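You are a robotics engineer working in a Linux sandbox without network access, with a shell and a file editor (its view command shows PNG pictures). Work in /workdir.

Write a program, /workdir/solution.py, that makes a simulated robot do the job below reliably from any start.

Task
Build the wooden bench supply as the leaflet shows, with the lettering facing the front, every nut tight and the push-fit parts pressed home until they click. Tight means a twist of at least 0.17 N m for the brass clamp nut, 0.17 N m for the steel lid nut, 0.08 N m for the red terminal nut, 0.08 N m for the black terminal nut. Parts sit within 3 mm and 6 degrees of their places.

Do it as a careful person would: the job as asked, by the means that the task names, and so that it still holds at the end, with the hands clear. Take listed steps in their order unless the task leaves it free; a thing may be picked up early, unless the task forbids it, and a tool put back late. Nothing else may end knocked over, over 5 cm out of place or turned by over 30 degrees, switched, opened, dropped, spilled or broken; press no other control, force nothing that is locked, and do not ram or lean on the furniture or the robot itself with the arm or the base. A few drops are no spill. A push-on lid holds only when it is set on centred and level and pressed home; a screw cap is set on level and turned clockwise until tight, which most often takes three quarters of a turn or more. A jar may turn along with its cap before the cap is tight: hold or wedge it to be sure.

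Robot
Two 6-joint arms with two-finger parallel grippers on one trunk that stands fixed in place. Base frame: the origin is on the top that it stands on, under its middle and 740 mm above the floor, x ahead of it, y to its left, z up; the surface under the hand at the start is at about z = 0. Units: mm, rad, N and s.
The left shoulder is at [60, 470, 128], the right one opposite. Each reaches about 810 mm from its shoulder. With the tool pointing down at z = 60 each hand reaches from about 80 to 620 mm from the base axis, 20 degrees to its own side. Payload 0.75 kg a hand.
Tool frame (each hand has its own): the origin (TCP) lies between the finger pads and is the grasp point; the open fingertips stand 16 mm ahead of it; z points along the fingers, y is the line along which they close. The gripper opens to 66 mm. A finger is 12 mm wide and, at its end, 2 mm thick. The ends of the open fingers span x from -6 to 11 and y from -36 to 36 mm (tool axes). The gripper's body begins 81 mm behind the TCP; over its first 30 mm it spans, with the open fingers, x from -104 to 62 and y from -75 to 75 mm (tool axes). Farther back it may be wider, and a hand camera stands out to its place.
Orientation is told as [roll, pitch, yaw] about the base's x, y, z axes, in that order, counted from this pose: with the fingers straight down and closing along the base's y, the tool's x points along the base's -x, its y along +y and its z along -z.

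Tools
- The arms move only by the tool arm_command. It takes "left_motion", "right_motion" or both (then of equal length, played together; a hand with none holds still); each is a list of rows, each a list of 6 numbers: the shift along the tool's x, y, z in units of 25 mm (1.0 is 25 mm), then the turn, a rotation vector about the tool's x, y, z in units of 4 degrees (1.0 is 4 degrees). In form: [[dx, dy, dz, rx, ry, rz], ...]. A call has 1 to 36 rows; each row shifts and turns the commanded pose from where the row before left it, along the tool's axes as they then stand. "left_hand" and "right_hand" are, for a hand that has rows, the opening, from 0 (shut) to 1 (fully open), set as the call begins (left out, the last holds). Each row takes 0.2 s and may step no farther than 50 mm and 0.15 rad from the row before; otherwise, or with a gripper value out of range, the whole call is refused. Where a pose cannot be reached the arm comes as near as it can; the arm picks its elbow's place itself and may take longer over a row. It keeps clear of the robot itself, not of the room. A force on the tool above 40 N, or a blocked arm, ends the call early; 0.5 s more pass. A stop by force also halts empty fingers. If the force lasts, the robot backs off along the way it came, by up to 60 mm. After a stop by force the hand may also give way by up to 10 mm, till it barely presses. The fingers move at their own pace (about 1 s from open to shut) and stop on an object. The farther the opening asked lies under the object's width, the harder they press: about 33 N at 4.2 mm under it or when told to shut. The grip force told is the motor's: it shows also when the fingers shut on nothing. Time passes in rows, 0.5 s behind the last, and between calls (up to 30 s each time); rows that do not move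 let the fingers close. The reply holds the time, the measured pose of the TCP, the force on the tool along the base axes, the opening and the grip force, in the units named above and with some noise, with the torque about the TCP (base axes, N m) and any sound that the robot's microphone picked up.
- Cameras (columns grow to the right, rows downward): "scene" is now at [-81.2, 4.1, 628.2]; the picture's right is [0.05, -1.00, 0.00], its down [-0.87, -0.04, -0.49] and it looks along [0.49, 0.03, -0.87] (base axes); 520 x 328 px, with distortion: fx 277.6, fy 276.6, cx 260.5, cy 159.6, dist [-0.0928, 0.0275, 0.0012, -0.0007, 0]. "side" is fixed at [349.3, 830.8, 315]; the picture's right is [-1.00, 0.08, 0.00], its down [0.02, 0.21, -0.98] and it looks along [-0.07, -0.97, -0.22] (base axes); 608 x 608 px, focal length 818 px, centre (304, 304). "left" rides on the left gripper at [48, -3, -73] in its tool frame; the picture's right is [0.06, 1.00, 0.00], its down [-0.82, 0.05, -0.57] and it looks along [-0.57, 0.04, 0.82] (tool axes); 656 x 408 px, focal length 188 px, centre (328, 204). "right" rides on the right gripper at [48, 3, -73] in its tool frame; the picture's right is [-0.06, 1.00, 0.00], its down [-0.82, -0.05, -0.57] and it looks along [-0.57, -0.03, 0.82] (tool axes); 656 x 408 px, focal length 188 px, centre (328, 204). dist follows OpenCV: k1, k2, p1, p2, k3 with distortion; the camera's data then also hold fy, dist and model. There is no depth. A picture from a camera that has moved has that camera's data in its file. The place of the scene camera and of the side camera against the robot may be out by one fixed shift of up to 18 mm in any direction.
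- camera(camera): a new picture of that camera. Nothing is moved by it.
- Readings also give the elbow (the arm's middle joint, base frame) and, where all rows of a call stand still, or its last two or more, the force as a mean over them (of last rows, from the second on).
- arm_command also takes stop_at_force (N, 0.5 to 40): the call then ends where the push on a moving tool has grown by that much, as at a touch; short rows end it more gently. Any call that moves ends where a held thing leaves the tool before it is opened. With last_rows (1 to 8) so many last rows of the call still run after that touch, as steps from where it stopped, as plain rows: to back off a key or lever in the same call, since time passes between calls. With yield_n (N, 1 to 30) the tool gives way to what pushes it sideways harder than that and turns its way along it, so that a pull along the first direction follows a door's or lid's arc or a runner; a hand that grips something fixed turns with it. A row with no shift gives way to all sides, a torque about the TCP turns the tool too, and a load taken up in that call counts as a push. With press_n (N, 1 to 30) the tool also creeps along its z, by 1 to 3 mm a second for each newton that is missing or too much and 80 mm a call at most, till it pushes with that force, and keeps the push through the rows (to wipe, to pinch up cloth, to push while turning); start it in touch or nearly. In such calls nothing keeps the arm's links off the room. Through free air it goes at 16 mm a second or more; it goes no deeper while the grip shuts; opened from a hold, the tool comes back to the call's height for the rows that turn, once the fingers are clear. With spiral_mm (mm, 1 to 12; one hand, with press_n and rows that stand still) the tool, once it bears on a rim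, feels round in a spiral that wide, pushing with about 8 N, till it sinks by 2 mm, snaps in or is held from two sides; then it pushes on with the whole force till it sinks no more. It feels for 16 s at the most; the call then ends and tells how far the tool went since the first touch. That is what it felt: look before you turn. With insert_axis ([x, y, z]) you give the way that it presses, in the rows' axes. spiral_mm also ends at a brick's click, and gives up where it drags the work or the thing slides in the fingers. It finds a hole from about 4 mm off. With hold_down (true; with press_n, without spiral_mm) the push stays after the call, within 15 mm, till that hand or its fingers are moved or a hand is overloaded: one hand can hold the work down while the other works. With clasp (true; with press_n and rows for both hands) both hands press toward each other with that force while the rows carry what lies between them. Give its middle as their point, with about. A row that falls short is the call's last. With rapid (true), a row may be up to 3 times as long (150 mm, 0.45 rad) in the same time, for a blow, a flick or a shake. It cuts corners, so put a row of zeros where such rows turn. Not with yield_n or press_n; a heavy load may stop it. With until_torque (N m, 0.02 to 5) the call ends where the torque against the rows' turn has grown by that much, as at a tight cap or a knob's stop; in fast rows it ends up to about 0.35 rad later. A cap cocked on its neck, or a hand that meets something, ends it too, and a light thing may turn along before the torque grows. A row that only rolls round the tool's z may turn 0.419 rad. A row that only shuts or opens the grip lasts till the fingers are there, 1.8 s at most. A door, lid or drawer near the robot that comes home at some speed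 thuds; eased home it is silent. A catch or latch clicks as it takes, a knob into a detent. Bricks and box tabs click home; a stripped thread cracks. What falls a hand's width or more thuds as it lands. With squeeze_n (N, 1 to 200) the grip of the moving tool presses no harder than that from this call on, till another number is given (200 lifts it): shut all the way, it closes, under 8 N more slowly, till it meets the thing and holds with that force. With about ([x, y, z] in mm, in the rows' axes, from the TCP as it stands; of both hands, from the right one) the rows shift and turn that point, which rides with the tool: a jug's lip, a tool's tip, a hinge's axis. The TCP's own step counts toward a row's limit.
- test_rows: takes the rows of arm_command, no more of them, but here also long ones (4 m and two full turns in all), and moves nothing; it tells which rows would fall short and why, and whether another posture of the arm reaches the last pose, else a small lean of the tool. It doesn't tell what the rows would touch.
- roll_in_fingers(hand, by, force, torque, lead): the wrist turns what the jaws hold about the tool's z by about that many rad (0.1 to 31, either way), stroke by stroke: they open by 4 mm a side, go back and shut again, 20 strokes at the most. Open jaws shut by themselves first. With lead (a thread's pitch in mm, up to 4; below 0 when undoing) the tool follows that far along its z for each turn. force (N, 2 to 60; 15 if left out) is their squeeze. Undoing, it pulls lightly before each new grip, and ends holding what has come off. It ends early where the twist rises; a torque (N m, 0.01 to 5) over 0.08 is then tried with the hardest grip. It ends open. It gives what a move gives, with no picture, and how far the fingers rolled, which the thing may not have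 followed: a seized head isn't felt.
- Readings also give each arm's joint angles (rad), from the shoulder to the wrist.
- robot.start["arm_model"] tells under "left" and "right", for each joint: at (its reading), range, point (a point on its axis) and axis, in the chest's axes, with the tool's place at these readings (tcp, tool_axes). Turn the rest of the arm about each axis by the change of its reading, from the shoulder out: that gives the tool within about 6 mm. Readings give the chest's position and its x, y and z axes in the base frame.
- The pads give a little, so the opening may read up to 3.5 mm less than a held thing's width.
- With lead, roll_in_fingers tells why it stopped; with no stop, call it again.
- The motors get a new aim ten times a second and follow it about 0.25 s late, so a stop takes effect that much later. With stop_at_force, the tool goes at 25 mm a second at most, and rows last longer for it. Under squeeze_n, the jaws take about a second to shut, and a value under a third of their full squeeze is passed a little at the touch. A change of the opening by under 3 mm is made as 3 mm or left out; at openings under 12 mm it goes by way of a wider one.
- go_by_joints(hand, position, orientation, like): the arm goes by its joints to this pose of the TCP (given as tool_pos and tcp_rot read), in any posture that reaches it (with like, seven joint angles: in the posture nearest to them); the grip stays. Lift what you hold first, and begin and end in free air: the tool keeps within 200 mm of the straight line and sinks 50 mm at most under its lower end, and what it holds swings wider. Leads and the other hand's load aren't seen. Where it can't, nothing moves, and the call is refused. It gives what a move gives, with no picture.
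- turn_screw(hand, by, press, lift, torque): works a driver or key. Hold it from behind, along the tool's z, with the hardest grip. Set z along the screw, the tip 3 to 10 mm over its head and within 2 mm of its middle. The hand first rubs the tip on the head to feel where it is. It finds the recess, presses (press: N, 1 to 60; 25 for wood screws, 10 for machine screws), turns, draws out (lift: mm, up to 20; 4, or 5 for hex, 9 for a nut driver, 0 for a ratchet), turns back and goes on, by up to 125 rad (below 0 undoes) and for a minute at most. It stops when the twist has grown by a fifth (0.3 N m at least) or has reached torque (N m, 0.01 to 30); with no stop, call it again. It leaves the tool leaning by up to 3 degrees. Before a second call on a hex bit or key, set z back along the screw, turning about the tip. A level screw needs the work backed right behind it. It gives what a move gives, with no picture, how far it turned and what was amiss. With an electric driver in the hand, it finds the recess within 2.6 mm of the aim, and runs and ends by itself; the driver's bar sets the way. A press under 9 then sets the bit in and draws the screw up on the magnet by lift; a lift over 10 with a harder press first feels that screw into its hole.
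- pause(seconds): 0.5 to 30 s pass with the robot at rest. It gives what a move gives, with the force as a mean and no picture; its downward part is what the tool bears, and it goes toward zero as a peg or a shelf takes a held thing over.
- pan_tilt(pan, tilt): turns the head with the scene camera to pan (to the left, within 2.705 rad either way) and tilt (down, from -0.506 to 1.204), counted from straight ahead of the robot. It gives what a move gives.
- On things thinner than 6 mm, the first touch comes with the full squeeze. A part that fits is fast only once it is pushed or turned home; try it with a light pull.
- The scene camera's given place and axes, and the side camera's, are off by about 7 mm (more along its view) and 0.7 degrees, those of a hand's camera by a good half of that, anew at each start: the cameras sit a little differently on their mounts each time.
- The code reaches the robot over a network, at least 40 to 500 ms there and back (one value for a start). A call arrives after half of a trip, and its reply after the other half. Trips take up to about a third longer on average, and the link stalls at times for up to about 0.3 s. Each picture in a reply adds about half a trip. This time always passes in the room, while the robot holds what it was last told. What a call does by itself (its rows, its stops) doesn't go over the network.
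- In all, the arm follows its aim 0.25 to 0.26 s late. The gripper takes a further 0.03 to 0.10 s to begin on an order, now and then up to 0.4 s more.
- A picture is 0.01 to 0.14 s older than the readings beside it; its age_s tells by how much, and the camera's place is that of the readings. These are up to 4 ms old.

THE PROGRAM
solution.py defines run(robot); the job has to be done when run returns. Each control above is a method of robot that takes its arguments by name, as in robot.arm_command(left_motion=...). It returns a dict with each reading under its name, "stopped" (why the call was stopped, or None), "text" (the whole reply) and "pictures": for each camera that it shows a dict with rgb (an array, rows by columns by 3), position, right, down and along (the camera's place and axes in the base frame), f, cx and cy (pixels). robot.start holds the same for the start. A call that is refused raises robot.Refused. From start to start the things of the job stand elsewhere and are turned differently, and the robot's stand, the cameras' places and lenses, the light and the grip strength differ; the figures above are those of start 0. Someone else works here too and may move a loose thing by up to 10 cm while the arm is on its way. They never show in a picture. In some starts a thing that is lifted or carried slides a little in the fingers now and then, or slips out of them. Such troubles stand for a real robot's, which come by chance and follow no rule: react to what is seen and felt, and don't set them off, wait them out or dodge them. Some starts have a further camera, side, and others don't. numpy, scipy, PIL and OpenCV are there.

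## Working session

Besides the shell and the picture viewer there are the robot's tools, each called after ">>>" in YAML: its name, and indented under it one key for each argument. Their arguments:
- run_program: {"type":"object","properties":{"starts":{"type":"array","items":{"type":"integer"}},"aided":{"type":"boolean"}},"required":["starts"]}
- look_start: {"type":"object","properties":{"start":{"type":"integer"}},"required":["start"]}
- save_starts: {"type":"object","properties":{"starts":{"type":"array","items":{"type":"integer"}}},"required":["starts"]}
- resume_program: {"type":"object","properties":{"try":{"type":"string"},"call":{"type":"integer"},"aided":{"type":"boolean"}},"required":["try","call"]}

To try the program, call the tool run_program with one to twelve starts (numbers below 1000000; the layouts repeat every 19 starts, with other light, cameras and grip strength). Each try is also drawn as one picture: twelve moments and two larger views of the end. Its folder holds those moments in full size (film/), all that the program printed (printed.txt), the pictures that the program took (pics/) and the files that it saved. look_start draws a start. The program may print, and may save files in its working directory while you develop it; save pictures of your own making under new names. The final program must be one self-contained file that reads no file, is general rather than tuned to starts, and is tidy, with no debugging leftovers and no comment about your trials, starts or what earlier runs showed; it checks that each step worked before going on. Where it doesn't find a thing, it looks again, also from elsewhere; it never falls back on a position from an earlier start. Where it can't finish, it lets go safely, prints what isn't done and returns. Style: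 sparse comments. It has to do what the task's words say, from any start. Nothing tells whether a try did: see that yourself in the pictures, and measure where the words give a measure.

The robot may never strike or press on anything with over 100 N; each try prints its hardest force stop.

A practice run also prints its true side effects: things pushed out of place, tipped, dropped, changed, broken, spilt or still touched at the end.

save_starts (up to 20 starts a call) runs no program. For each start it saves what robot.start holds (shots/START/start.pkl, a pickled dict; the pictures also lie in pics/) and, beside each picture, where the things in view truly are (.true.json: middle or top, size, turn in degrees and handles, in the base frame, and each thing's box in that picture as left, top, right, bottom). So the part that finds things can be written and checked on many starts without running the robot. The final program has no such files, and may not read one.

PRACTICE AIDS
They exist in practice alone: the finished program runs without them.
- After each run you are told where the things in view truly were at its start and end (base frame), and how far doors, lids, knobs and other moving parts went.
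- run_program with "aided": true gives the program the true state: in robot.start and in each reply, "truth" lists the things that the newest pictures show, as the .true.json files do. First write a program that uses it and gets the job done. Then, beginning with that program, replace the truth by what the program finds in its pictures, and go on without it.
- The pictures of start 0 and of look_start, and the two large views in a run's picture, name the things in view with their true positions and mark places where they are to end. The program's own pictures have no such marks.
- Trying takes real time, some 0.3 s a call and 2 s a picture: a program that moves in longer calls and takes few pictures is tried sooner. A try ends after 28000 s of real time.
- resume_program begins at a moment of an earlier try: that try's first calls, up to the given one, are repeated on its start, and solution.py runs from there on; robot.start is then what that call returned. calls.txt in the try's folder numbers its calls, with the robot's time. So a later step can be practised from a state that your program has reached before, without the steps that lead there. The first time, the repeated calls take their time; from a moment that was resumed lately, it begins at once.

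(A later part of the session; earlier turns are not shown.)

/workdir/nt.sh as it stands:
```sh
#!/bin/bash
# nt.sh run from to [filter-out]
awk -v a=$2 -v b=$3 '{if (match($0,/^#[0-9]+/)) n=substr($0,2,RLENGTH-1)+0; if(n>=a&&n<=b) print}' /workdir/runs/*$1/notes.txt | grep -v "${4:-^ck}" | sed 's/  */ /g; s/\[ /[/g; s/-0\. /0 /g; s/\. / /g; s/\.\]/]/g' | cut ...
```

```bash
cd /workdir && ./nt.sh 041_start157 401 516
```

```text
#406 measure capacitor False -0.15 [0 0 0 0 0 0]
#406 fetch capacitor right False lean 13 
#417 find done
#422 measure capacitor True 0.54 [-0.1 0.4 -0.8 -1.2 0.6 -0.3]
#431 hold 0.31 [-0.6 -0.1 -0.4 0 1.4 0.2] 20.3
#431 fetch capacitor right True lean 5 [-1.8 -0.1 -3.6 0 0.9 0.2]
#433 hold 0.41 [-0.1 0 0.6 0.1 -1.2 0.2] 20.3
#449 hold 0.36 [-0.1 0.8 -0.9 -1 0.7 122 ] 20.5
#449 hand_over done
#452 hold 0.19 [0 0 0 -0.1 0.1 9 ] 20.5
#452 track case 0.42 n901 [0.3 -0.6 -1.4 -0.8 -0.5 -0.1]
#454 hold 0.14 [0 0 0 0 0.1 3 ] 20.5
#454 track case 0.43 n1878 [0.1 0.2 0.4 0.1 0.2 0 ]
#456 hold 0.17 [0 0 -0.1 0 0 1 ] 20.5
#456 track board 0.41 n1945 [0.6 -0.1 0.9 -0.3 0.3 0.1]
#456 presented [2.4 -1.7 21.6 0.5 0.1 -1.2] true -0 -0 25 yaw 132 tilt 177
#465 close_in(8) [0.7 0.9 9.2 0.5 -0.6 0.1]
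#466 dip 6.7 2 [1.1 -0.1 1.6] [-1 6 1] 
#467 hold 0.12 [0.1 0 -0.1 0 0 -2 ] 20.5
#467 track board 0.39 n886 [-0.3 -0.1 -0.6 0.1 -0.1 0 ]
 seen [1.1 0.2 2.2 0 -0.3 2.2] true -1 2 5 yaw 133 tilt 177
#468 dip 2.2 5 0 [1.5 -0.1 2 ] [-3 6 8] 
#469 dip 2.0 10 0 [2.5 -0.4 1.1] [-2 7 15] 
#470 dip 1.1 13 1 [3.1 -0.6 -2.6] [0 -2 17] 
#471 hold 0.13 [-1.6 0 -4.4 -0.2 -2.2 10 ] 20.2
#471 track board 0.41 n911 [-0.1 -0.1 0.1 0 0.4 0.1]
 seen [1.6 0.2 1.7 1 2.4 -7.9] true 1 1 4 yaw 131 tilt 180
#479 track board 0.43 n2090 [0.5 0.5 -0.2 0.2 -0.5 -0.1]
#479 inspect 0.27 [0.5 0.7 -0.7 -0.3 -1.1 1.6] true -0 1 5 yaw 131 tilt 180
#487 dip 4.5 5 0 [230.9 -17 74.4] [-3 10 17] 
#488 dip 2.0 10 0 [231.2 -17.9 74.5] [-3 8 19] 
#489 dip 2.0 13 1 [230.5 -17.8 74 ] [-1 4 27] 
#490 dip 2.0 18 0 [230.5 -17.8 74 ] [-5 11 30] 
#492 press done
#497 track board 0.42 n2183 [0.3 -0.8 0 0.1 0 0 ]
#497 inspect 0.24 [1 0.7 -0.7 -0.5 -1.2 1.4] true 1 1 5 yaw 130 tilt 180
#505 dip 4.5 5 0 [229.7 -18.2 74.1] [-3 8 17] 
#506 dip 2.0 10 0 [229.6 -18.2 74.1] [-2 6 22] 
#507 dip 2.0 13 1 [229.9 -18.8 74 ] [-3 8 23] 
#508 dip 2.0 18 0 [229.7 -18.8 74 ] [-3 11 30] 
#509 dip 2.0 23 0 [229.7 -18.9 74 ] [-5 15 32] 
#510 ! stopped in row 8 (left hand): the force on the tool passed its limit at 40 N (the readings are from after the sto
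#510 dip 2.0 27 0 [230.1 -19 74.1] [0 -4 2] stopped in row 8 (left hand): the force on the tool passed its limit at 40 N
#512 press done
#516 track board 0.43 n2037 [-0.2 0 0 0 -0.1 0.1]
#516 inspect 0.22 [0.9 1.1 -0.6 -0.3 -0.6 1.5] true 2 2 5 yaw 129 tilt 180
== #516 capacitor true 2 2 5 yaw 129 tilt 180 262s fetch2 find1 press2
```

```bash
cd /workdir && cat src/j_zfind.py src/f_find.py && cat pic.py && ls runs/041_start157/o | grep capac
```

```text
# ---------------------------------------------------------------- finding things

FOUND = 0.3


def best(options):
    return max(options, key=lambda option: option[0])


def prefer(likely, other, share):
    """The likelier of two (score, pose), unless it scores less than a share of the other."""
    return likely if likely[0] > share * other[0] else other


class Finder:
    """Finds things in calibrated views, given what the world already knows."""

    def __init__(self, world, views, area=AREA):
        self.world, self.views, self.area = world, views, area
        self.mosaics, self.masked = {}, views

    def mask(self, *without):
        """Leaves the known things out of the search, but for those on which others may lie."""
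        self.mosaics, self.masked = {}, [copy.copy(view) for view in self.views]
        for view in self.masked:
            view.hide([(fingers(view.gap), view.tool), *self.world.placed(*without)])

    def mosaic(self, level):
        if level not in self.mosaics:
            self.mosaics[level] = Mosaic(self.masked, level, self.area)
        return self.mosaics[level]

    def judge(self, thing, guess, mm=6.0, tilt=3.0, high=2.0):
        """Fits a thing near a guessed pose; returns a score and the pose."""
        middle = apply(guess, thing.shape.middle)
        views = nearest_views(self.views, middle, 0.7 * thing.shape.radius, 4)
        if not views:
            return 0.0, guess
        others = self.world.near(middle, thing.shape.radius + 60, thing)
        prior = belief((mm, mm, high), (tilt, tilt, 0.1 if thing.looks_round(guess) else 10))
        span = int(np.clip(1.1 * mm * views[0].f / norm(views[0].pose[:3, 3] - middle), 6, 10))
        fit = Fit(thing.shape, views, guess, prior, others, (span, span // 2, 2), spacing=max(1.5, thing.shape.radius / 30))
        inside, around = colour_match(views, thing.shape, fit.pose, others)
        score, top = (fit.score + inside) / 2 * around, apply(fit.pose, thing.shape.middle) + 8 * Z
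        if thing.name in ('lid nut', 'knob') and thing.looks_round(fit.pose) and top[2] < 50:
            bored = thing.name == 'lid nut' or fit.pose[2, 2] < 0
            score *= 1 if shows_bore(views, top) == bored else 0.4
        return score, fit.pose

    def settle(self, thing, T, turns=(0,), steps=(0 * Z,)):
        """The best fit among poses like T that are turned and shifted, lying on the table or on what is there."""
        middle = apply(T, thing.shape.middle)
        guesses = [shift(*middle + step) @ spin(Z, turn) @ shift(*-middle) @ T for turn in turns for step in steps]
        return best(self.judge(thing, raised(guess, z)) for guess in guesses for z in {0.0, self.world.support(thing, guess)})

    def polish(self, thing, score, T):
        """Looks for a better fit close to a rough one."""
        rack = self.world.rack
        if thing.thin and rack.local is not None and norm(gap6(rack.pose @ thing.racked, T)[:3]) < 25:
            slots = [shift(*S[:2, 3], thing.racked[2, 3]) @ spin(Z, heading(S[:3, 0])) for S in (rack.pose @ thing.racked, T)]
            return prefer(best(self.judge(thing, S @ shift(x), 4.0, 1.0, 0.3) for S in slots for x in (0, 5, -5)), (score, T), 0.6)
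        if not thing.rests or tilt_of(thing.nearest_rest(T)[2, :3], T[2, :3]) > 40:
            return best([(score, T), *(self.judge(thing, shift(*d) @ T) for d in 3 * np.array([X, -X, Y, -Y]))])
        if not thing.looks_round(T):
            turns = (12, -12, 90, -90) if thing.shape.radius < 35 else (4, -4)
            score, T = best([(score, T), self.settle(thing, thing.nearest_rest(T), turns)])
            score, T = prefer((score, T), self.settle(thing, thing.nearest_rest(T), (180,)), 0.95)
        score, T = best([(score, T), self.settle(thing, thing.nearest_rest(T), (0,), 3 * np.array([X, -X, Y, -Y]))])
        return prefer(self.judge(thing, thing.nearest_rest(T), 3.0, 0.2), (score, T), 0.9)

    def candidates(self, thing, rests, floor=0):
        """Some (score, pose) at which a thing may lie."""
        found = []
        if thing.racked is not None and self.world.rack.local is not None:
            offsets = (0, 6, -6, 12, -12, 18, -18) if thing.thin and thing.last_seen is not None else (0,)
            score, T = best(self.judge(thing, self.world.rack.pose @ thing.racked @ shift(y=y)) for y in offsets)
            found.append((1.3 * score, T))
        for rest in rests:
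            yaws = (0,) if thing.looks_round(rest) else range(0, 360, 6 if thing.shape.radius > 45 else 15)
            level = floor + min(round(apply(rest, thing.shape.middle)[2] / 6) * 6, 12)
            spots = self.mosaic(level).search(thing.shape, rest, yaws, 9 if len(yaws) == 1 else 4)
            fits = [self.settle(thing, T, (0, 180)[:len(yaws)]) for score, T in spots if score > 0.3 * spots[0][0]]
            found += [(score * (1 if rest is rests[0] else 0.85), T) for score, T in fits]
        return found

    def assign(self, options):
        """Gives each thing the best of its (score, thing, pose) that no likelier one claims."""
        taken = []
        for score, thing, T in sorted(options, key=lambda o: -o[0]):
            middle = apply(T, thing.shape.middle)
            if score > 0.6 * FOUND and thing not in taken and all(norm((middle - t.middle)[:2]) > 16 for t in taken):
                score, T = self.polish(thing, score, T)
                if score > FOUND:
                    thing.attach(None, T)
                    taken.append(thing)

    def find_all(self):
        """Finds whatever is still missing in the way it usually lies, the large things first."""
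        world = self.world
        for things in ([world.rack], *([p for p in world.parts if p.shape.radius > r] for r in (100, 50, 28, 0))):
            things = [t for t in things if t.local is None]
            if things:
                self.mask(world.rack)
                self.assign([(score, t, T) for t in things for score, T in self.candidates(t, t.rests[:1])])

    def find(self, part):
        """Finds a part that may lie in any way, on the table or on the work."""
        self.mask(self.world.rack)
        found = self.candidates(part, part.rests)
        if part.last_seen is not None:
            found += [self.judge(part, part.last_seen)]
            found += [self.judge(part, raised(part.seated, z)) for z in np.arange(0, part.entry + 1, 4)]
        if max((score for score, _ in found), default=0) < 1.5 * FOUND:
            self.mosaics, self.masked = {}, self.views
            found += self.candidates(part, part.rests, 76 if self.world.part('lid').done else 18)
        alike = [p.middle for p in self.world.alike(part)]
        self.assign([(score, part, T) for score, T in found if all(norm(apply(T, part.shape.middle) - m) > 10 for m in alike)])
# ---------------------------------------------------------------- searching from above

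AREA = (-30, 700, -560, 560)


def square(point, reach):
    return point[0] - reach, point[0] + reach, point[1] - reach, point[1] + reach


class Mosaic:
    """Views blended into one picture of a level plane; rows run along x, columns along y."""

    def __init__(self, views, level, area=AREA, step=2.0):
        self.corner, self.step = np.array([area[0], area[2]], float), step
        x, y = np.mgrid[area[0]:area[1]:step, area[2]:area[3]:step]
        points = np.dstack([x, y, np.full_like(x, level)]).astype(np.float32)
        total, weights = np.zeros_like(points), np.full(x.shape, 1e-12, np.float32)
        for view in views:
            q = (points - view.pose[:3, 3].astype(np.float32)) @ view.pose[:3, :3].astype(np.float32)
            uv = view.pixels(q)
            height = view.pose[2, 3] - level
            weight = (height ** 2 / (q ** 2).sum(-1)) ** 8 * (200 / height) ** 4 * view.sees(uv)
            total += view.sample(uv) * weight[..., None]
            weights += weight
        self.rgb, self.seen = total / weights[..., None], weights > 1e-7
        self.maps = {}

    def like(self, colour):
        if colour not in self.maps:
            self.maps[colour] = np.where(self.seen, likeness(self.rgb, colour), 0.3).astype(np.float32)
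        return self.maps[colour]

    def shows(self, colour):
        """Where a material may be, which is never where the mat is."""
        return (1 - 0.9 * self.like(MAT)) * (0.7 * self.like(colour) + 0.3 * (1 - self.like(PINE)))

    def search(self, shape, rest, yaws, count=3):
        """The best (score, pose) for a shape that lies in the pose rest, shifted and turned."""
        n = int(shape.radius / self.step) + 5
        grid = np.mgrid[-n:n + 1, -n:n + 1].reshape(2, -1).T * self.step
        best, turn = np.full(self.seen.shape, -np.inf, np.float32), np.zeros(self.seen.shape)
        shown = {colour: self.shows(colour) for colour in np.unique(shape.colour)}
        for yaw in yaws:
            T = inv(spin(Z, yaw) @ rest)
            face = shape.cast(apply(T, (0, 0, 3000)), np.c_[grid, np.full(len(grid), -3000)] @ T[:3, :3].T)[1]
            face = face.reshape(2 * n + 1, -1)
            inside = face >= 0
            rim = cv2.dilate(inside.astype(np.uint8), np.ones((7, 7))) > cv2.dilate(inside.astype(np.uint8), np.ones((3, 3)))
            score, total = 0.0, 0.0
            for colour in np.unique(shape.colour[face[inside]]):
                mask = inside & (shape.colour[face] == colour)
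                share = mask.sum() / inside.sum()
                kernel = mask / mask.sum() * share ** 0.5 - rim / rim.sum() * share ** 0.5 * 0.7
                score = score + cv2.filter2D(shown[colour], -1, kernel.astype(np.float32))
                total += share ** 0.5
            turn[score / total > best] = yaw
            best = np.maximum(best, score / total)
        found = []
        for _ in range(count):
            i, j = np.unravel_index(best.argmax(), best.shape)
            found.append((float(best[i, j]), shift(*(self.corner + self.step * np.array([i, j]))) @ spin(Z, turn[i, j]) @ rest))
            cv2.circle(best, (int(j), int(i)), int(max(0.6 * shape.radius, 16) / self.step), -np.inf, -1)
        return found


def white_balance(views):
    """Channel gains that give the mat its usual colour."""
    mosaic = Mosaic(views, 0, step=6.0)
    rgb = mosaic.rgb[mosaic.seen]
    green = (rgb[:, 1] > 1.05 * rgb[:, 0]) & (rgb[:, 1] > 0.97 * rgb[:, 2]) & (rgb.min(1) > 50)
    return np.float32(MAT_COLOUR / np.median(rgb[green], 0) if green.sum() > 50 else (1, 1, 1))


def nearest_views(views, point, radius, count):
    """The closest views that show all around a point."""
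    around = point + radius * np.array([0 * X, X, -X, Y, -Y])
    cost = [norm(v.pose[:3, 3] - point) * (3 - 2 * v.sees(v.project(around)).mean()) if v.sees(v.project(point)) else np.inf
            for v in views]
    return [views[k] for k in np.argsort(cost)[:count] if cost[k] < np.inf]


def colour_match(views, shape, T, others):
    """How much better a shape explains the colours within its outline than their background does, and those around it."""
    inside, around = [np.zeros((0, 2))], []
    for view in views:
        uv = view.project(apply(T, shape.corners))
        low, high = np.clip([uv.min(0), uv.max(0)], 0, view.size)
        step = max(np.sqrt(np.prod(high - low) / 400), 0.5)
        grid = np.stack(np.meshgrid(*(np.arange(a - 3 - 4 * step, b + 3 + 4 * step, step) for a, b in zip(low, high))), -1)
        uv = grid.reshape(-1, 2)
        depth, colour, _, _ = cast_all(view, [(shape, T)], uv)
        beyond, behind, _, _ = cast_all(view, others, uv)
        away = step * cv2.distanceTransform(np.uint8(colour < 0).reshape(grid.shape[:2]), cv2.DIST_L2, 3).ravel()
        seen, visible = view.sample(uv), view.sees(uv)
        background = likeness(seen, np.maximum(behind, MAT))
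        inside.append(np.c_[likeness(seen, colour) - 0.5 * background, colour][visible & (depth < beyond)])
        own = np.max([likeness(seen, c) for c in np.unique(shape.colour)], 0)
        around += list(np.maximum(background, 1 - own)[visible & (away > 1.5) & (away < 3 + 4 * step)])
    gain, colour = np.vstack(inside).T
    if len(gain) < 20 or not around:
        return 0.0, 0.0
    return np.average(gain, weights=np.bincount(colour.astype(int))[colour.astype(int)] ** -0.4), np.mean(around)


def shows_bore(views, point):
    """Whether a level face is much darker at a point than around it."""
    rings = point + np.array([np.c_[circle(0, 0, r, 8), np.zeros(8)] for r in (0.8, 1.6, 6.5)])
    lights = [view.sample(view.project(rings)).mean(2) for view in views]
    return np.median([light[:2].min() / (np.median(light[2]) + 1) for light in lights]) < 0.6


def stripe_turn(view, T):
    """How far a capacitor is turned from pose T, by the cross scored in its top and the stripe on its rim."""
    a = np.arange(360) * DEG
    uv = view.project(apply(T, [np.c_[-r * np.cos(a), -r * np.sin(a), [30] * 360] for r in (2.5, 3.5, 4.5, 5.5, 6.5, 9.1, 9.7)]))
    light = np.log(view.sample(uv).mean(2) + 10)
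    top, rim = light[:5].mean(0).reshape(4, 90).mean(0), light[5:].mean(0)
    cross = (np.roll(top, 14) + np.roll(top, -14)) / 2 - top
    if tilt_of(view.pose[:3, 3] - apply(T, 30 * Z), T[:3, 2]) > 55 or not view.sees(uv[:5]).all() or cross.max() < 0.04:
        return 0.0

    def stripe(turn):
        beside = max(rim[turn + k * np.arange(32, 45)].mean() for k in SIDES)
        return rim[turn + np.arange(-16, 17)].mean() - beside + 0.2 * (abs(turn) <= 45)
    return max(cross.argmax() + 45 + 90 * np.arange(-2, 2), key=stripe)


def leaflet_solids(mosaic):
    """A wedge that holds the leaning leaflet, from the white sheet at the far side of the mat."""
    white = np.uint8(mosaic.like(WHITE) > np.maximum(mosaic.like(MAT), 0.4))
    white[:int((440 - mosaic.corner[0]) / mosaic.step)] = 0
    white = cv2.morphologyEx(cv2.morphologyEx(white, cv2.MORPH_CLOSE, np.ones((5, 5))), cv2.MORPH_OPEN, np.ones((9, 9)))
    _, label, stats, _ = cv2.connectedComponentsWithStats(white)
    wide = np.flatnonzero(stats[1:, cv2.CC_STAT_WIDTH] * mosaic.step > 200) + 1
    points = np.argwhere(np.isin(label, wide)) * mosaic.step + mosaic.corner
    points = points[np.abs(points[:, 1]) < 480]
    x = points[:, 0].min(initial=720)
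    y0, y1 = np.percentile(points[points[:, 0] < x + 30, 1], (0, 100)) if len(points) else (-200, 200)
    return [prism(rectangle(x, x + 200, y0, y1), 0, 300, WHITE, rectangle(x + 150, x + 200, y0, y1))]


def wall_distance(views):
    """How far to the right the mat ends at the wall."""
    mosaic = Mosaic(views, 0, (240, 520, -800, -540), 4.0)
    ends = np.flatnonzero(np.percentile(mosaic.like(MAT), 80, axis=0) < 0.4)
    return 800 - mosaic.step * ends.max(initial=0)
import glob,sys,cv2,numpy as np,re
def pics(run):
    d=glob.glob(f'/workdir/runs/*{run}')[0]
    C=[int(l.split()[0]) for l in open(d+'/calls.txt') if l.strip().endswith('camera')]
    P=sorted((int(re.search(r'/(\d+)_',f[len(d):]).group(1)),f) for f in glob.glob(d+'/pics/*.png'));P=[f for n,f in P if n>0]
    return dict(zip(C,P)),len(C),len(P)
if __name__=='__main__':
    I=[]
    for a in sys.argv[1:]:
        run,n=a.split(':');M,c,p=pics(run);k=min(M,key=lambda k:abs(k-int(n)));print(run,k,M[k][-16:],c,p);I.append(cv2.resize(cv2.imread(M[k]),(656,408)))
    I+=[0*I[0]]*(len(I)%2);cv2.imwrite('v/a.png',np.vstack([np.hstack(I[k:k+2]) for k in range(0,len(I),2)]))
064_capacitor.png
065_capacitor.png
066_capacitor.png
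067_capacitor.png
068_capacitor.png
069_capacitor.png
071_capacitor.png
073_capacitor.png
075_capacitor.png
077_capacitor.png
080_capacitor.png
082_capacitor.png
084_capacitor.png
```

```bash
cd /workdir && cat src/d_view.py src/e_models.py; cat data.py off.py
```

```text
# ---------------------------------------------------------------- pictures and pose fitting

class View:
    """A picture with its pinhole camera; pose takes camera axes to the world."""

    def __init__(self, picture, gains=(1, 1, 1)):
        rgb = np.ascontiguousarray(picture['rgb'])
        self.f, self.centre = float(picture['f']), np.array([picture['cx'], picture['cy']], float) - 0.5
        if np.any(picture.get('dist', 0)):
            K = np.array([[self.f, 0, self.centre[0]], [0, picture.get('fy', self.f), self.centre[1]], [0, 0, 1]])
            square = K.copy()
            square[1, 1] = self.f
            rgb = cv2.undistort(rgb, K, np.array(picture['dist'], float), None, square)
        self.rgb = rgb
        self.balance(gains)
        u, _, vt = np.linalg.svd(np.c_[picture['right'], picture['down'], picture['along']])
        self.pose = frame(picture['position'], u @ vt)
        self.size = np.array(rgb.shape[1::-1])
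        self.blind = np.zeros(rgb.shape[:2], np.uint8)

    def balance(self, gains):
        """Scales the channels, but leaves white what is burnt out."""
        levels = np.arange(256)
        curves = [np.clip(np.maximum(levels * gain, 255 - 4 * (255 - levels)), 0, 255) for gain in gains]
        self.rgb = cv2.LUT(self.rgb, np.dstack(curves).round().astype(np.uint8))

    def pixels(self, points):
        """Pixels of points given in camera axes."""
        return points[..., :2] / np.maximum(points[..., 2:], 1e-3) * self.f + self.centre

    def project(self, points):
        return self.pixels(apply(inv(self.pose), points))

    def rays(self, uv):
        uv = np.asarray(uv, float)
        return np.concatenate([(uv - self.centre) / self.f, np.ones_like(uv[..., :1])], -1)

    def sample(self, uv):
        grid = np.float32(uv).reshape(len(uv), -1, 2)
        out = cv2.remap(self.rgb, grid, None, cv2.INTER_LINEAR, borderMode=cv2.BORDER_REPLICATE)
        return np.float32(out).reshape(*uv.shape[:-1], 3)

    def hide(self, things):
        coarse = np.mgrid[2:self.size[1]:4, 2:self.size[0]:4][::-1]
        hit = cast_all(self, things, coarse.reshape(2, -1).T)[3].reshape(coarse.shape[1:]) >= 0
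        hit = cv2.dilate(hit.astype(np.uint8), np.ones((3, 3)))
        self.blind = cv2.resize(hit, self.blind.shape[::-1], interpolation=cv2.INTER_NEAREST)

    def sees(self, uv):
        inside = np.all((uv > 1) & (uv < self.size - 2), -1)
        ij = np.clip(np.rint(uv), 0, self.size - 1).astype(int)
        return inside & (self.blind[ij[..., 1], ij[..., 0]] == 0)


@functools.lru_cache(None)
def colour_table():
    """For each material and colour, 0..1: how near the colour is to the material's range of looks."""
    seen = (np.mgrid[:64, :64, :64].reshape(3, -1).T * 4 + 1.5).astype(np.float32)
    table = []
    for looks, spread in LOOKS:
        least = np.inf
        for a, b in zip(looks, looks[1:]):
            off = seen - a - np.clip((seen - a) @ (b - a) / ((b - a) @ (b - a)), 0, 1)[:, None] * (b - a)
            least = np.minimum(least, off.var(1) * 3 + 0.6 * off.mean(1) ** 2)
        table.append(1 / (1 + (least / (spread * (9 + 0.065 * norm(seen, axis=1))) ** 2) ** 2))
    return np.float32(table)


def likeness(seen, material):
    return colour_table()[material, (seen / 4).astype(int) @ (64 * 64, 64, 1)]


def cast_all(view, things, uv):
    """Depth, colour, normal and index of the nearest of some (shape, pose) at each pixel."""
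    n = len(uv)
    depth, colour, normal, which = np.full(n, np.inf), np.full(n, -1), np.zeros((n, 3)), np.full(n, -1)
    rays = view.rays(uv)
    for k, (shape, T) in enumerate(things):
        C = inv(T) @ view.pose
        d, face = shape.cast(C[:3, 3], rays @ C[:3, :3].T)
        hit = d < depth
        depth[hit], which[hit] = d[hit], k
        colour[hit], normal[hit] = shape.colour[face[hit]], shape.normal[face[hit]] @ T[:3, :3].T
    return depth, colour, normal, which


class Outline:
    """Points along those edges of a shape that a view should show, with the colours beside them."""

    def __init__(self, view, shape, T, others=(), spacing=2.5):
        self.view, self.strict = view, 0.8 * shape.matt
        C = inv(view.pose) @ T
        facing = (shape.normal @ inv(C)[:3, 3] > shape.offset)[shape.faces]
        ends = apply(C, shape.ends)
        edge = np.flatnonzero(np.where(shape.smooth, facing.sum(1) == 1, facing.any(1)) & (ends[..., 2].max(1) > 15))
        length = norm(ends[edge, 1] - ends[edge, 0], axis=1) * view.f / np.maximum(ends[edge, :, 2].mean(1), 50)
        reach = np.cumsum(length)
        at = np.arange(spacing / 2, reach[-1] if len(reach) else 0, spacing)
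        k = np.searchsorted(reach, at)
        self.edge, self.part = edge[k], (1 - (reach[k] - at) / length[k])[:, None]
        self.points = self.on(shape)
        q = apply(C, self.points)
        uv = view.pixels(q)
        tangent = view.pixels(q + 1e-3 * (ends[self.edge, 1] - ends[self.edge, 0])) - uv
        self.across = tangent[:, ::-1] * (1, -1) / (norm(tangent, axis=1)[:, None] + 1e-12)
        keep = view.sees(uv) & (q[:, 2] > 15)
        self.select(keep)
        uv, z = uv[keep], q[keep, 2]
        sides = cast_all(view, [(shape, T), *others], np.r_[uv - 0.06 * self.across, uv + 0.06 * self.across])
        depth, colour, normal, which = (v.reshape(2, len(uv), *v.shape[1:]) for v in sides)
        flush = (normal[0] * normal[1]).sum(1) > 0.8
        same = colour[0] == colour[1]
        joined = depth.max(0) < z + 1.0
        self.colours, self.known = colour.T, np.isfinite(depth).T
        self.weight = shape.edge_weight[self.edge] * np.where(same & self.known.all(1), 0.6, 1.0)
        hidden = same & self.known.all(1) if shape.matt else flush & same & joined
        self.select((depth.min(0) > z - 0.8) & (which == 0).any(0) & ~hidden)

    def on(self, shape):
        return shape.ends[self.edge, 0] * (1 - self.part) + shape.ends[self.edge, 1] * self.part

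    def select(self, keep):
        for name, value in list(vars(self).items()):
            if isinstance(value, np.ndarray):
                setattr(self, name, value[keep])

    def scan(self, T, span):
        """How much each place across each edge, within span pixels, looks like that edge."""
        view = self.view
        self.uv = view.project(apply(T, self.points))
        s = np.arange(-2 * span - 4, 2 * span + 5) / 2
        line = self.uv[:, None] + s[:, None] * self.across[:, None]
        along = (self.across[:, ::-1] * (1, -1))[:, None]
        seen = (view.sample(line - along) + view.sample(line) + view.sample(line + along)) / 3
        step = norm(seen[:, 4:-2] - seen[:, 2:-4], axis=2)
        before, after = seen[:, :-6], seen[:, 6:]
        fits = 1.0
        for k, (own, other) in enumerate(((before, after), (after, before))):
            colour, known = self.colours[:, k, None], self.known[:, k, None]
            fits = fits * np.where(known, 0.15 + 0.85 * likeness(own, colour), 1.0)
            crossed = known & (self.colours[:, :1] != self.colours[:, 1:])
            fits = fits * np.where(crossed, 1 - 0.4 * np.clip(likeness(other, colour) - likeness(own, colour), 0, 1), 1)
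            fits = fits * np.where(crossed, 1 - self.strict * likeness(other, colour), 1)
        a, b, c = step[:, :-2], step[:, 1:-1], step[:, 2:]
        peak = (b >= a) & (b > c) & view.sees(line[:, 4:-4])
        self.offsets = s[4:-4] + 0.25 * (a - c) / np.minimum(a - 2 * b + c, -1e-6) * peak
        b = b / (seen[:, 4:-4].mean(2) + 25)
        self.match = peak * fits[:, 1:-1] * b ** 2 / (b ** 2 + 0.09 ** 2) * (0.6 + 0.4 * b / ((b * peak).max(1)[:, None] + 1e-6))

    def pull(self, T, sigma):
        """Each point's distance to its likeliest edge, a weight, and the distance's change with the pose."""
        view = self.view
        world = apply(T, self.points)
        q = apply(inv(view.pose), world)
        moved = ((view.pixels(q) - self.uv) * self.across).sum(1)
        off = self.offsets - moved[:, None]
        vote = self.match * np.exp(-0.5 * (off / sigma) ** 2)
        total = vote.sum(1)
        slope = np.c_[self.across, -(self.across * q[:, :2]).sum(1) / q[:, 2]] * (view.f / q[:, 2:])
        slope = slope @ view.pose[:3, :3].T
        self.support = vote.max(1)
        return (vote * off).sum(1) / (total + 1e-9), self.weight * total / (total + 0.15), \
            np.c_[slope, np.cross(world - T[:3, 3], slope)]


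def belief(mm, degrees, axes=np.eye(3), lever=(0, 0, 0)):
    """A pose's precision matrix, from the spreads along and about some axes of a point that lies a lever away."""
    A = np.kron(np.eye(2), axes[:3, :3])
    A[3:, :3] = np.cross(np.eye(3), lever) @ axes[:3, :3]
    return A @ np.diag(1 / np.r_[np.broadcast_to(mm, 3), np.broadcast_to(degrees, 3) * DEG] ** 2.0) @ A.T


class Fit:
    """The pose at which a shape's edges best match one or more views."""

    def __init__(self, shape, views, guess, prior, others=(), spans=(6, 3, 2), anchor=None, spacing=2.5):
        anchor = guess if anchor is None else anchor
        T, self.precision, self.score, self.count = guess, prior, 0.0, 0
        for span in spans:
            outlines = [Outline(v, shape, T, others, spacing) for v in views]
            self.outlines = outlines = [o for o in outlines if len(o.points) > 3]
            if not outlines:
                break
            for o in outlines:
                o.scan(T, span)
            for sigma in np.geomspace(0.5 * span, max(0.2 * span, 0.5), 6):
                off, weight, J = (np.concatenate(v) for v in zip(*(o.pull(T, sigma) for o in outlines)))
                weight = weight / (1.0 + 0.3 * sigma ** 2)
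                self.precision = J.T @ (J * weight[:, None]) + prior
                T = nudge(T, np.linalg.solve(self.precision, J.T @ (off * weight) + prior @ gap6(T, anchor)))
        for o in self.outlines:
            o.pull(T, 0.7)
            self.count += o.weight.sum()
            self.score += o.support @ o.weight
        self.score /= max(self.count, 10)
        self.pose = T
# ---------------------------------------------------------------- the kit, in mm and rgb

LOOKS = []


def material(*looks, spread=1.0):
    """A material by its colours from shade to glare; a single colour stands for a matt one."""
    looks = np.float32(looks)
    LOOKS.append((looks if len(looks) > 1 else looks * np.float32([[0.45], [1], [1.45]]), spread))
    return len(LOOKS) - 1


MAT_COLOUR = (120, 150, 130)
MAT, PINE = material(MAT_COLOUR, spread=0.5), material((182, 136, 90))
FOAM, CREAM = material((70, 71, 76), spread=0.65), material((190, 180, 152))
WOOD = material((24, 15, 9), (55, 34, 21), (150, 103, 70), (232, 144, 100), (165, 128, 108), (76, 62, 46))
BLACK = material((14, 15, 14), (48, 48, 49), (86, 86, 86), spread=0.8)
WHITE = material((78, 80, 78), (205, 202, 197), (255, 255, 255), spread=0.7)
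STEEL = material((90, 102, 97), (58, 70, 65), (60, 61, 65), (112, 112, 118), (191, 190, 197), (255, 255, 255), spread=0.65)
BRASS = material((62, 58, 24), (165, 128, 55), (218, 172, 75), (255, 222, 105), (255, 255, 160), (255, 255, 255), (208, 216, 150),
                 (180, 168, 85))
COPPER = material((50, 30, 11), (111, 62, 32), (165, 93, 50), (238, 156, 96))
RED = material((65, 20, 17), (185, 50, 45), (250, 66, 60), (250, 105, 98))
BLUE = material((18, 35, 66), (38, 66, 124), (59, 101, 196), (95, 132, 235))
NAVY = material((18, 23, 40), (38, 43, 70), (52, 57, 96), (95, 102, 135))
GREEN = material((12, 34, 22), (22, 66, 42), (44, 116, 77), (82, 152, 112), (130, 195, 158), (54, 88, 66), (20, 36, 26))
HOLE = material((14, 9, 5), (45, 38, 26), (100, 88, 72))
DISPLAY = material((38, 20, 22), (70, 42, 43), (130, 68, 66))
SIDES = (-1, 1)
UPRIGHT, ON_SIDE, UPSIDE_DOWN = np.eye(4), spin(X, 90), spin(X, 180)


@functools.lru_cache(None)
def fingers(gap):
    knee = rectangle(-18.0, 17.2, 4.7, 23.2)
    one = [prism(knee, -29, 16.5, BLACK, rectangle(-1.3, 8.9, 0, 0.9)),
           prism(rectangle(-27.2, 17, 7.3, 27), -54, -29, BLACK, knee),
           rod(15.5, -51.5, 13, -27.5, -6, BLACK, weight=0).moved(spin(X, 90)),
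           box(-21, 20.5, 6, 27, -79, -54, BLACK, weight=0)]
    one = [s.moved(shift(y=gap / 2)) for s in one]
    return Shape(one + [s.moved(np.diag([1.0, -1, 1, 1])) for s in one], matt=True)


@functools.lru_cache(None)
def gripper_body():
    s = [box(x, x + 11, -78, 78, -105, -79, BLACK) for x in range(-22, 22, 11)]
    s += [box(x, x + 14, -21, 21, -100, -72, BLACK) for x in range(22, 64, 14)]
    s += [box(x, x + 11, -35, 35, -140, -100, BLACK) for x in range(-110, 22, 11)]
    return Shape(s + [box(-25, 25, -30, 30, -215, -140, BLACK)])


def post(x, y, r, z0, z1, colour=STEEL, tip=1.0):
    return [rod(x, y, r, z0, z1 - 3 * tip, colour, n=12), rod(x, y, r, z1 - 3 * tip, z1, colour, top=r - tip, n=12)]


def case_solids():
    s = [box(-75, 75, -85, 85, 4, 12, WOOD), box(-60, 60, -70, 70, 0, 4, BLACK, weight=0), rod(0, 42, 27, 12, 13, BLACK, n=32),
         rod(0, 42, 7, 13, 30, WHITE), rod(0, 42, 2.6, 30, 57, STEEL, n=12)]
    for k in SIDES:
        s += [box(70 * k, 75 * k, -85, 85, 12, 72, WOOD), box(66 * k, 70 * k, -77.2, 77.2, 12, 72, WOOD),
              rod(54 * k, 62, 3.6, 12, 70.5, BRASS, n=12), *post(54 * k, 62, 2.5, 70.5, 92.3)]
        s += [box(66 * k, 70 * k, 80.8 * j, 85 * j, 12, 72, WOOD) for j in SIDES]
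        s += [rod(46 * k, y, 3.5, 12, 21, WHITE, n=12) for y in (-24, -48)] + [rod(46 * k, 12 * k - 36, 1.6, 21, 27, STEEL, n=8, weight=0)]
    return s


def lid_solids():
    s, x = [], -75
    for x0, x1, half in ((-58.1, -13.2, 13.1), (-2.1, 18.15, 6.1), (37.2, 50.5, 9.5)):
        s += [box(x, x0, -85, 85, -6, 0, WOOD), box(x0, x1, -85, -12 - half, -6, 0, WOOD), box(x0, x1, half - 12, 85, -6, 0, WOOD)]
        x = x1
    s += [box(x, 75, -85, 85, -6, 0, WOOD), box(-29.5, 29.5, 28.75, 40.25, 17.7, 27.7, PINE)]
    for k in SIDES:
        s += [decal(circle(54 * k, 62, 2.7, 12), 0, HOLE), box(20.4 * k, 29.5 * k, 29.5, 39.5, 0, 17.7, PINE)]
    for x, colour in ((-48, RED), (-8, BLACK)):
        s += [rod(x, -58, 8.7, 0, 4, colour), rod(x, -58, 2.3, 4, 14.3, BRASS, n=12)]
    return s + [rod(44, -58, 5, 0, 2, STEEL, n=12), rod(44, -58, 2.5, 2, 13.8, STEEL, n=12)]


def board_solids():
    a = np.linspace(-36, 36, 5) * DEG
    s = [box(-52, 52, -21, 21, -1.6, 0, GREEN), box(-4.8, 4.8, -18.7, -3.3, 0, 14, BLUE), box(-4.7, 4.7, 5.3, 16.8, 0, 4.9, BLACK),
         decal(np.r_[[(-22, 0)], np.c_[-22 - 15.3 * np.cos(a), 15.3 * np.sin(a)]], 0, WHITE)]
    s += [decal(circle(46 * k, 12 * k, 2.1, 10), 0, HOLE, weight=0.5) for k in SIDES]
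    return s + [decal(circle(x, 0, 1, 8), 0, HOLE, 2, weight=0.5) for x in (-27, -17, 11, 37)]


def sink_solids():
    s = [box(-16, 16, -4, 0, 0, 30, STEEL), box(-5, 5, -8.5, -4, 3, 17, BLACK, weight=0.3)]
    s += [box(7.6 * k - 0.8, 7.6 * k + 0.8, 0, 8.7, 0, 30, STEEL) for k in range(-2, 3)]
    return s + [rod(13 * k, 0, 0.8, -5, 0, STEEL, n=8) for k in SIDES]


def capacitor_solids():
    a = np.linspace(-24, 24, 4) * DEG
    s = [rod(0, 0, 11, 0, 28.8, NAVY, n=24), rod(0, 0, 11, 28.8, 30, NAVY, top=10.3, n=24), decal(circle(0, 0, 8.28), 30, STEEL),
         prism(11.2 * np.c_[-np.cos(a), np.sin(a)], 1, 28.8, WHITE)]
    return s + [rod(5 * k, 0, 0.8, -5, 0, STEEL, n=8) for k in SIDES]


def plug_solids(cap, body, colour):
    """A part that clicks into the lid; cap and body are half width, half depth and height."""
    (a, b, high), (c, d, low) = cap, body
    return [box(-a, a, -b, b, 0, high, colour), box(-c, c, -d, d, 1.2 - low, 0, BLACK),
            prism(rectangle(1.2 - c, c - 1.2, 1.2 - d, d - 1.2), -low, 1.2 - low, BLACK, rectangle(-c, c, -d, d))]


def outlet_solids():
    return plug_solids((11.8, 8, 8), (9.9, 6, 12), BLUE) + [
        decal(rectangle(-6.7, 6.7, -3.3, 3.3), 8, STEEL, weight=0.5), decal(rectangle(-5.9, 5.9, -2.5, 2.5), 8, BLACK, 2, weight=0.5)]


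def switch_solids():
    rocker = np.array(rectangle(-6, 6, -9, 9))
    return plug_solids((8, 11, 7.8), (6.3, 9.5, 12), RED) + [Solid(np.c_[rocker, [7] * 4], np.c_[rocker, (8.2, 8.2, 12, 12)], RED)]


def voltmeter_solids():
    return plug_solids((24.3, 14.9, 8.7), (22.2, 13, 14), BLACK) + [
        decal(rectangle(-21, 21, -10, 10), 8.7, DISPLAY, weight=0.3), decal(rectangle(-21.1, 21.1, -14.1, -11.05), 8.7, WHITE)]


def nut_solids(r, foot, height, colour):
    return [rod(0, 0, 0.55 * r, 0, foot, colour, weight=0), rod(0, 0, r, foot, height, colour), decal(circle(0, 0, 2.65, 12), height, HOLE)]


def knob_solids():
    return [rod(0, 0, 10.85, 0, 17, WHITE), decal(circle(0, 0, 3, 12), 0, HOLE).moved(UPSIDE_DOWN)]


def transformer_solids():
    return [rod(0, 0, 25, 0, 3.3, COPPER, top=28.3, n=28), rod(0, 0, 28.3, 3.3, 25.9, COPPER, n=28),
            rod(0, 0, 28.3, 25.9, 30, COPPER, top=24.7, n=28), decal(circle(0, 0, 10.3), 30, HOLE, weight=0.7)]


def disc_solids():
    return [rod(0, 0, 21.6, 0, 2.2, STEEL, n=28), rod(0, 0, 9.6, 2.2, 4, STEEL, weight=0.5), decal(circle(0, 0, 3.1, 12), 4, HOLE)]


def rack_solids():
    s = [box(-57.3, 57.3, -179, 60, 0, 6, PINE), box(-57, 2, -238, -179, 0, 6, PINE), box(-47.7, 47.7, -146.6, -122.7, 6, 16, FOAM),
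         rod(-28, -209, 10, 6, 16, PINE, weight=0)]
    for k in SIDES:
        s += [box(27 * k, 36 * k, -76.6, -43, 6, 18, PINE)] + [box(-42.5, 42.5, y + 1.7 * k, y + 9 * k, 6, 22, PINE) for y in (0, 45)]
    return s


def stand_solids():
    """The robot's own camera post and arm bases."""
    mast = Solid(np.c_[circle(0, 0, 24), [110] * 20], np.c_[circle(-170, 0, 24), [620] * 20], BLACK)
    return [mast, rod(0, 0, 50, 0, 45, BLACK), rod(0, 0, 36, 45, 110, BLACK),
            *(rod(60, 470 * k, r, 0, z, BLACK) for k in SIDES for r, z in ((108, 14), (75, 170)))]
import os
from dev import *
def rpose(r,h): return frame(r[h+'_tool_pos'],Rotation.from_euler('xyz',r[h+'_tcp_rot']).as_matrix()@DOWN)
def load(path):
    S,tr=pickle.load(open(path+'/shots.pkl','rb'))
    for s in S: s['pic']['rgb']=cv2.imdecode(s['pic']['rgb'],1)
    return S,tr
def tpose(t): return shift(*t['centre'][:2])@spin(Z,t['yaw'])
def mask(v,T,gap):
    uv=np.mgrid[2:408:4,2:656:4][::-1].reshape(2,-1).T
    hit=cast_all(v,[(fingers(gap),T)],uv)[3].reshape(102,164)>=0
    v.blind=cv2.resize(cv2.dilate(hit.astype(np.uint8),np.ones((3,3))),(656,408),interpolation=cv2.INTER_NEAREST)
def balance(views):
    M=Mosaic(views,0,step=6);g=M.rgb[M.seen];g=g[(g[:,1]>g[:,0]*1.05)&(g[:,1]>g[:,2]*.97)&(g.min(1)>50)];return np.float32(MAT_COLOUR/np.median(g,0))
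def views12(st):
    S,tr=load(f'runs/012_start{st}');C=pickle.load(open(f'v/cal{st}.pkl','rb'))[0];V=[]
    for s,c in zip(S[1:],C):
        if s['tag']=='gap': continue
        v=View(s['pic']);v.pose=c[2];v.hand=s['h'];mask(v,c[3],66);V.append(v)
    for h in SIDE:
        g=balance([v for v in V if v.hand==h])
        for v in V:
            if v.hand==h: v.balance(g)
    return V,tr
def crop(v,c,half,size=300):
    u=v.project(np.array(c,float));z=apply(inv(v.pose),c)[2];r=half*v.f/z
    M=np.array([[-size/2/r,0,size/2+u[0]*size/2/r],[0,-size/2/r,size/2+u[1]*size/2/r]])
    return np.clip(cv2.warpAffine(v.rgb,M,(size,size),flags=cv2.INTER_CUBIC),0,255).astype(np.uint8)[...,::-1].copy()
def nearest(V,c,n,r=20):
    V=[v for v in V if v.sees(v.project(np.array(c)+r*np.array([[0,0,0],[1,0,0],[-1,0,0],[0,1,0],[0,-1,0]]))).all()]
    return sorted(V,key=lambda v:norm(v.pose[:3,3]-c))[:n]
def named(tr,n): return [t for t in tr if n in t['name']][0]
def rectify(v,T,x0,x1,y0,y1,z,s=8,grid=10):
    x,y=np.meshgrid(np.arange(x0,x1,1/s),np.arange(y1,y0,-1/s));uv=v.project(apply(T,np.dstack([x,y,x*0+z]))).astype(np.float32)
    im=np.clip(cv2.remap(v.rgb,uv,None,cv2.INTER_CUBIC),0,255).astype(np.uint8)[...,::-1].copy()
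    if grid:
        for a in range(int(np.ceil(x0/grid))*grid,int(x1),grid):
            cv2.putText(im,str(a),(int((a-x0)*s)-8,10),0,.33,(0,255,255),1)
            for b in range(int(np.ceil(y0/grid))*grid,int(y1),grid): cv2.drawMarker(im,(int((a-x0)*s),int((y1-b)*s)),(0,255,255),0,4)
        for b in range(int(np.ceil(y0/grid))*grid,int(y1),grid): cv2.putText(im,str(b),(0,int((y1-b)*s)+3),0,.33,(0,255,255),1)
    return im
def unpack(d):
    v=View(dict(rgb=cv2.imdecode(d['png'],1),f=d['f'],cx=d['centre'][0]+.5,cy=d['centre'][1]+.5,position=d['pose'][:3,3],right=d['pose'][:3,0],down=d['pose'][:3,1],along=d['pose'][:3,2]),d['gains'])
    v.gains=d['gains'];v.tool,v.gap,v.tag,v.hand=d['tool'],d['gap'],d['tag'],d['h'];v.hide([(fingers(v.gap),v.tool)]);return v
def views(path,tag=None): return [unpack(d) for d in pickle.load(open(path+'/views.pkl','rb')) if tag is None or d['tag']==tag]
def truth_of(st,name):
    return [x for x in json.load(open(f'/workdir/shots/{st}/pics/000_scene.true.json'))['things'] if name in x['name']]
def seeing(V,c,r,n):
    W=[v for v in V if v.sees(v.project(c+r*np.array([[0,0,0],[1,0,0],[-1,0,0],[0,1,0],[0,-1,0]]))).all()]
    return sorted(W,key=lambda v:norm(v.pose[:3,3]-c))[:n]
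def sheet(ims,n,size=240,name='a'):
    ims=[cv2.resize(i,(size,size),interpolation=cv2.INTER_AREA) for i in ims];ims+=[ims[0]*0]*(-len(ims)%n)
    cv2.imwrite(f'/workdir/v/{name}.png',np.vstack([np.hstack(ims[k:k+n]) for k in range(0,len(ims),n)]))
def survey_data(st):
    if st<19:
        V,tr=views12(st);return V,tr,None
    p=glob.glob(f'runs/*_start{st}/views.pkl')[-1][:-10];V=views(p);C,_,tr=pickle.load(open(p+'/truth.pkl','rb'))
    G=[]
    for h in SIDE:
        W=[v for v in V if v.hand==h];g=white_balance(W)
        for v in W: v.balance(g)
        G.append(g*W[0].gains)
    if os.environ.get('G'): print(st,G)
    return V,tr,C
STS=[2,3,8,10,13,16,19,23,24,25,28,30,33]
def kept(run,pat):
    run=sorted(glob.glob('/workdir/runs/*'+run))[-1];out=[]
    for f in sorted(glob.glob(f'{run}/k/*{pat}*')):
        d=pickle.load(open(f,'rb'));d['views']=[unpack(v) for v in d['views']];W=World();d['file']=f.split('/')[-1][:-4]
        for t,T,h in zip(W.things,d['poses'],d['held']):
            t.local=None if h else T
            if h: d['part'],d['pose']=t,T
        d['W']=W;out.append(d)
    return out
def zoom(v,c,mm,items,size=380):
    u=v.project(np.array(c,float));r=mm*v.f/apply(inv(v.pose),c)[2];return overlay(v,items,roi=np.clip(np.r_[u-r,u+r],0,np.r_[v.size,v.size]).astype(int),size=size)
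MN='MAT PINE FOAM CREAM WOOD BLACK WHITE STEEL BRASS COPPER RED BLUE NAVY GREEN HOLE DISPLAY'.split()
def explain(F):
    for o in F.outlines:
        uv=o.view.project(apply(F.pose,o.points));A,B=o.view.sample(uv-1.5*o.across),o.view.sample(uv+1.5*o.across);key=[tuple(sorted(c)) for c in np.where(o.known,o.colours,-1)]
        for k in sorted(set(key)):
            i=np.array([x==k for x in key]);flip=o.colours[i,0]>o.colours[i,1];a=np.where(flip[:,None],B[i],A[i]);b=np.where(flip[:,None],A[i],B[i])
            if i.sum()>8: print('  ',[MN[c] if c>=0 else '?' for c in k],i.sum(),'support %.2f'%o.support[i].mean(),np.median(a,0).round(),'%.2f'%(likeness(a,k[0]).mean()),np.median(b,0).round(),'%.2f'%likeness(b,k[1]).mean())
def run_views(run,lo,hi,ck='prep'):
    "the hand pictures of a run between two calls, placed by its calibration"
    from pic import pics
    import off
    d=glob.glob(f'/workdir/runs/*{run}')[0];j=off.offline(f'{d}/ck_{ck}.pkl');V=[]
    for n,f in pics(run)[0].items():
        h=f[:-4].split('_')[-1]
        if lo<=n<=hi and h in SIDE:
            c=json.load(open(f[:-4]+'.json'));c['rgb']=cv2.imread(f)[...,::-1];a=j.arms[h=='right'];v=off.View(c,a.gains);v.arm,v.gap,v.n=a,66,n
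            v.reading=joints(h,v.pose@inv(a.camera));V.append(a.locate(v))
    return j,V
import pickle,os,sys
from build import source
exec(source()+open('/workdir/xdev.py').read())
class Dummy:
    Refused=RuntimeError
    start=pickle.load(open('/workdir/shots/0/start.pkl','rb'))
def offline(path): return load_job(Job(Dummy()),pickle.load(open(path,'rb')))
```

```bash
cd /workdir && python3 - <<'E'
import cv2,numpy as np
d='runs/041_start157/o/'
I=[cv2.imread(d+f'{n:03d}_capacitor.png') for n in (64,65,66,67,68,69,71,75)]
I=[i[:,k:k+330] for i in I for k in range(0,i.shape[1],330)]
I+=[I[0]*0]*(-len(I)%5)
cv2.imwrite('v/a.png',np.vstack([np.hstack([cv2.resize(i,(280,280)) for i in I[k:k+5]]) for k in range(0,len(I),5)]))
E
head -3 runs/041_start157/said.txt; ls runs/041_start157/k | sed -n 30,50p
```

```text
missing [] {'left': 150.0, 'right': np.float64(80.0)}
While fitting the red nut: the red nut slipped out of the fingers.
While fitting the red nut: the red nut is not on its seat.
0381_hold_heat_sink.pkl
0383_hold_heat_sink.pkl
0385_hold_heat_sink.pkl
0395_hold_heat_sink.pkl
0406_measure_capacitor.pkl
0422_measure_capacitor.pkl
0431_hold_capacitor.pkl
0433_hold_capacitor.pkl
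0449_hold_capacitor.pkl
0452_hold_capacitor.pkl
0454_hold_capacitor.pkl
0456_hold_capacitor.pkl
0467_hold_capacitor.pkl
0471_hold_capacitor.pkl
0479_inspect_capacitor.pkl
0497_inspect_capacitor.pkl
0516_inspect_capacitor.pkl
0521_measure_back_panel.pkl
0532_hold_back_panel.pkl
0534_hold_back_panel.pkl
0536_hold_back_panel.pkl
```

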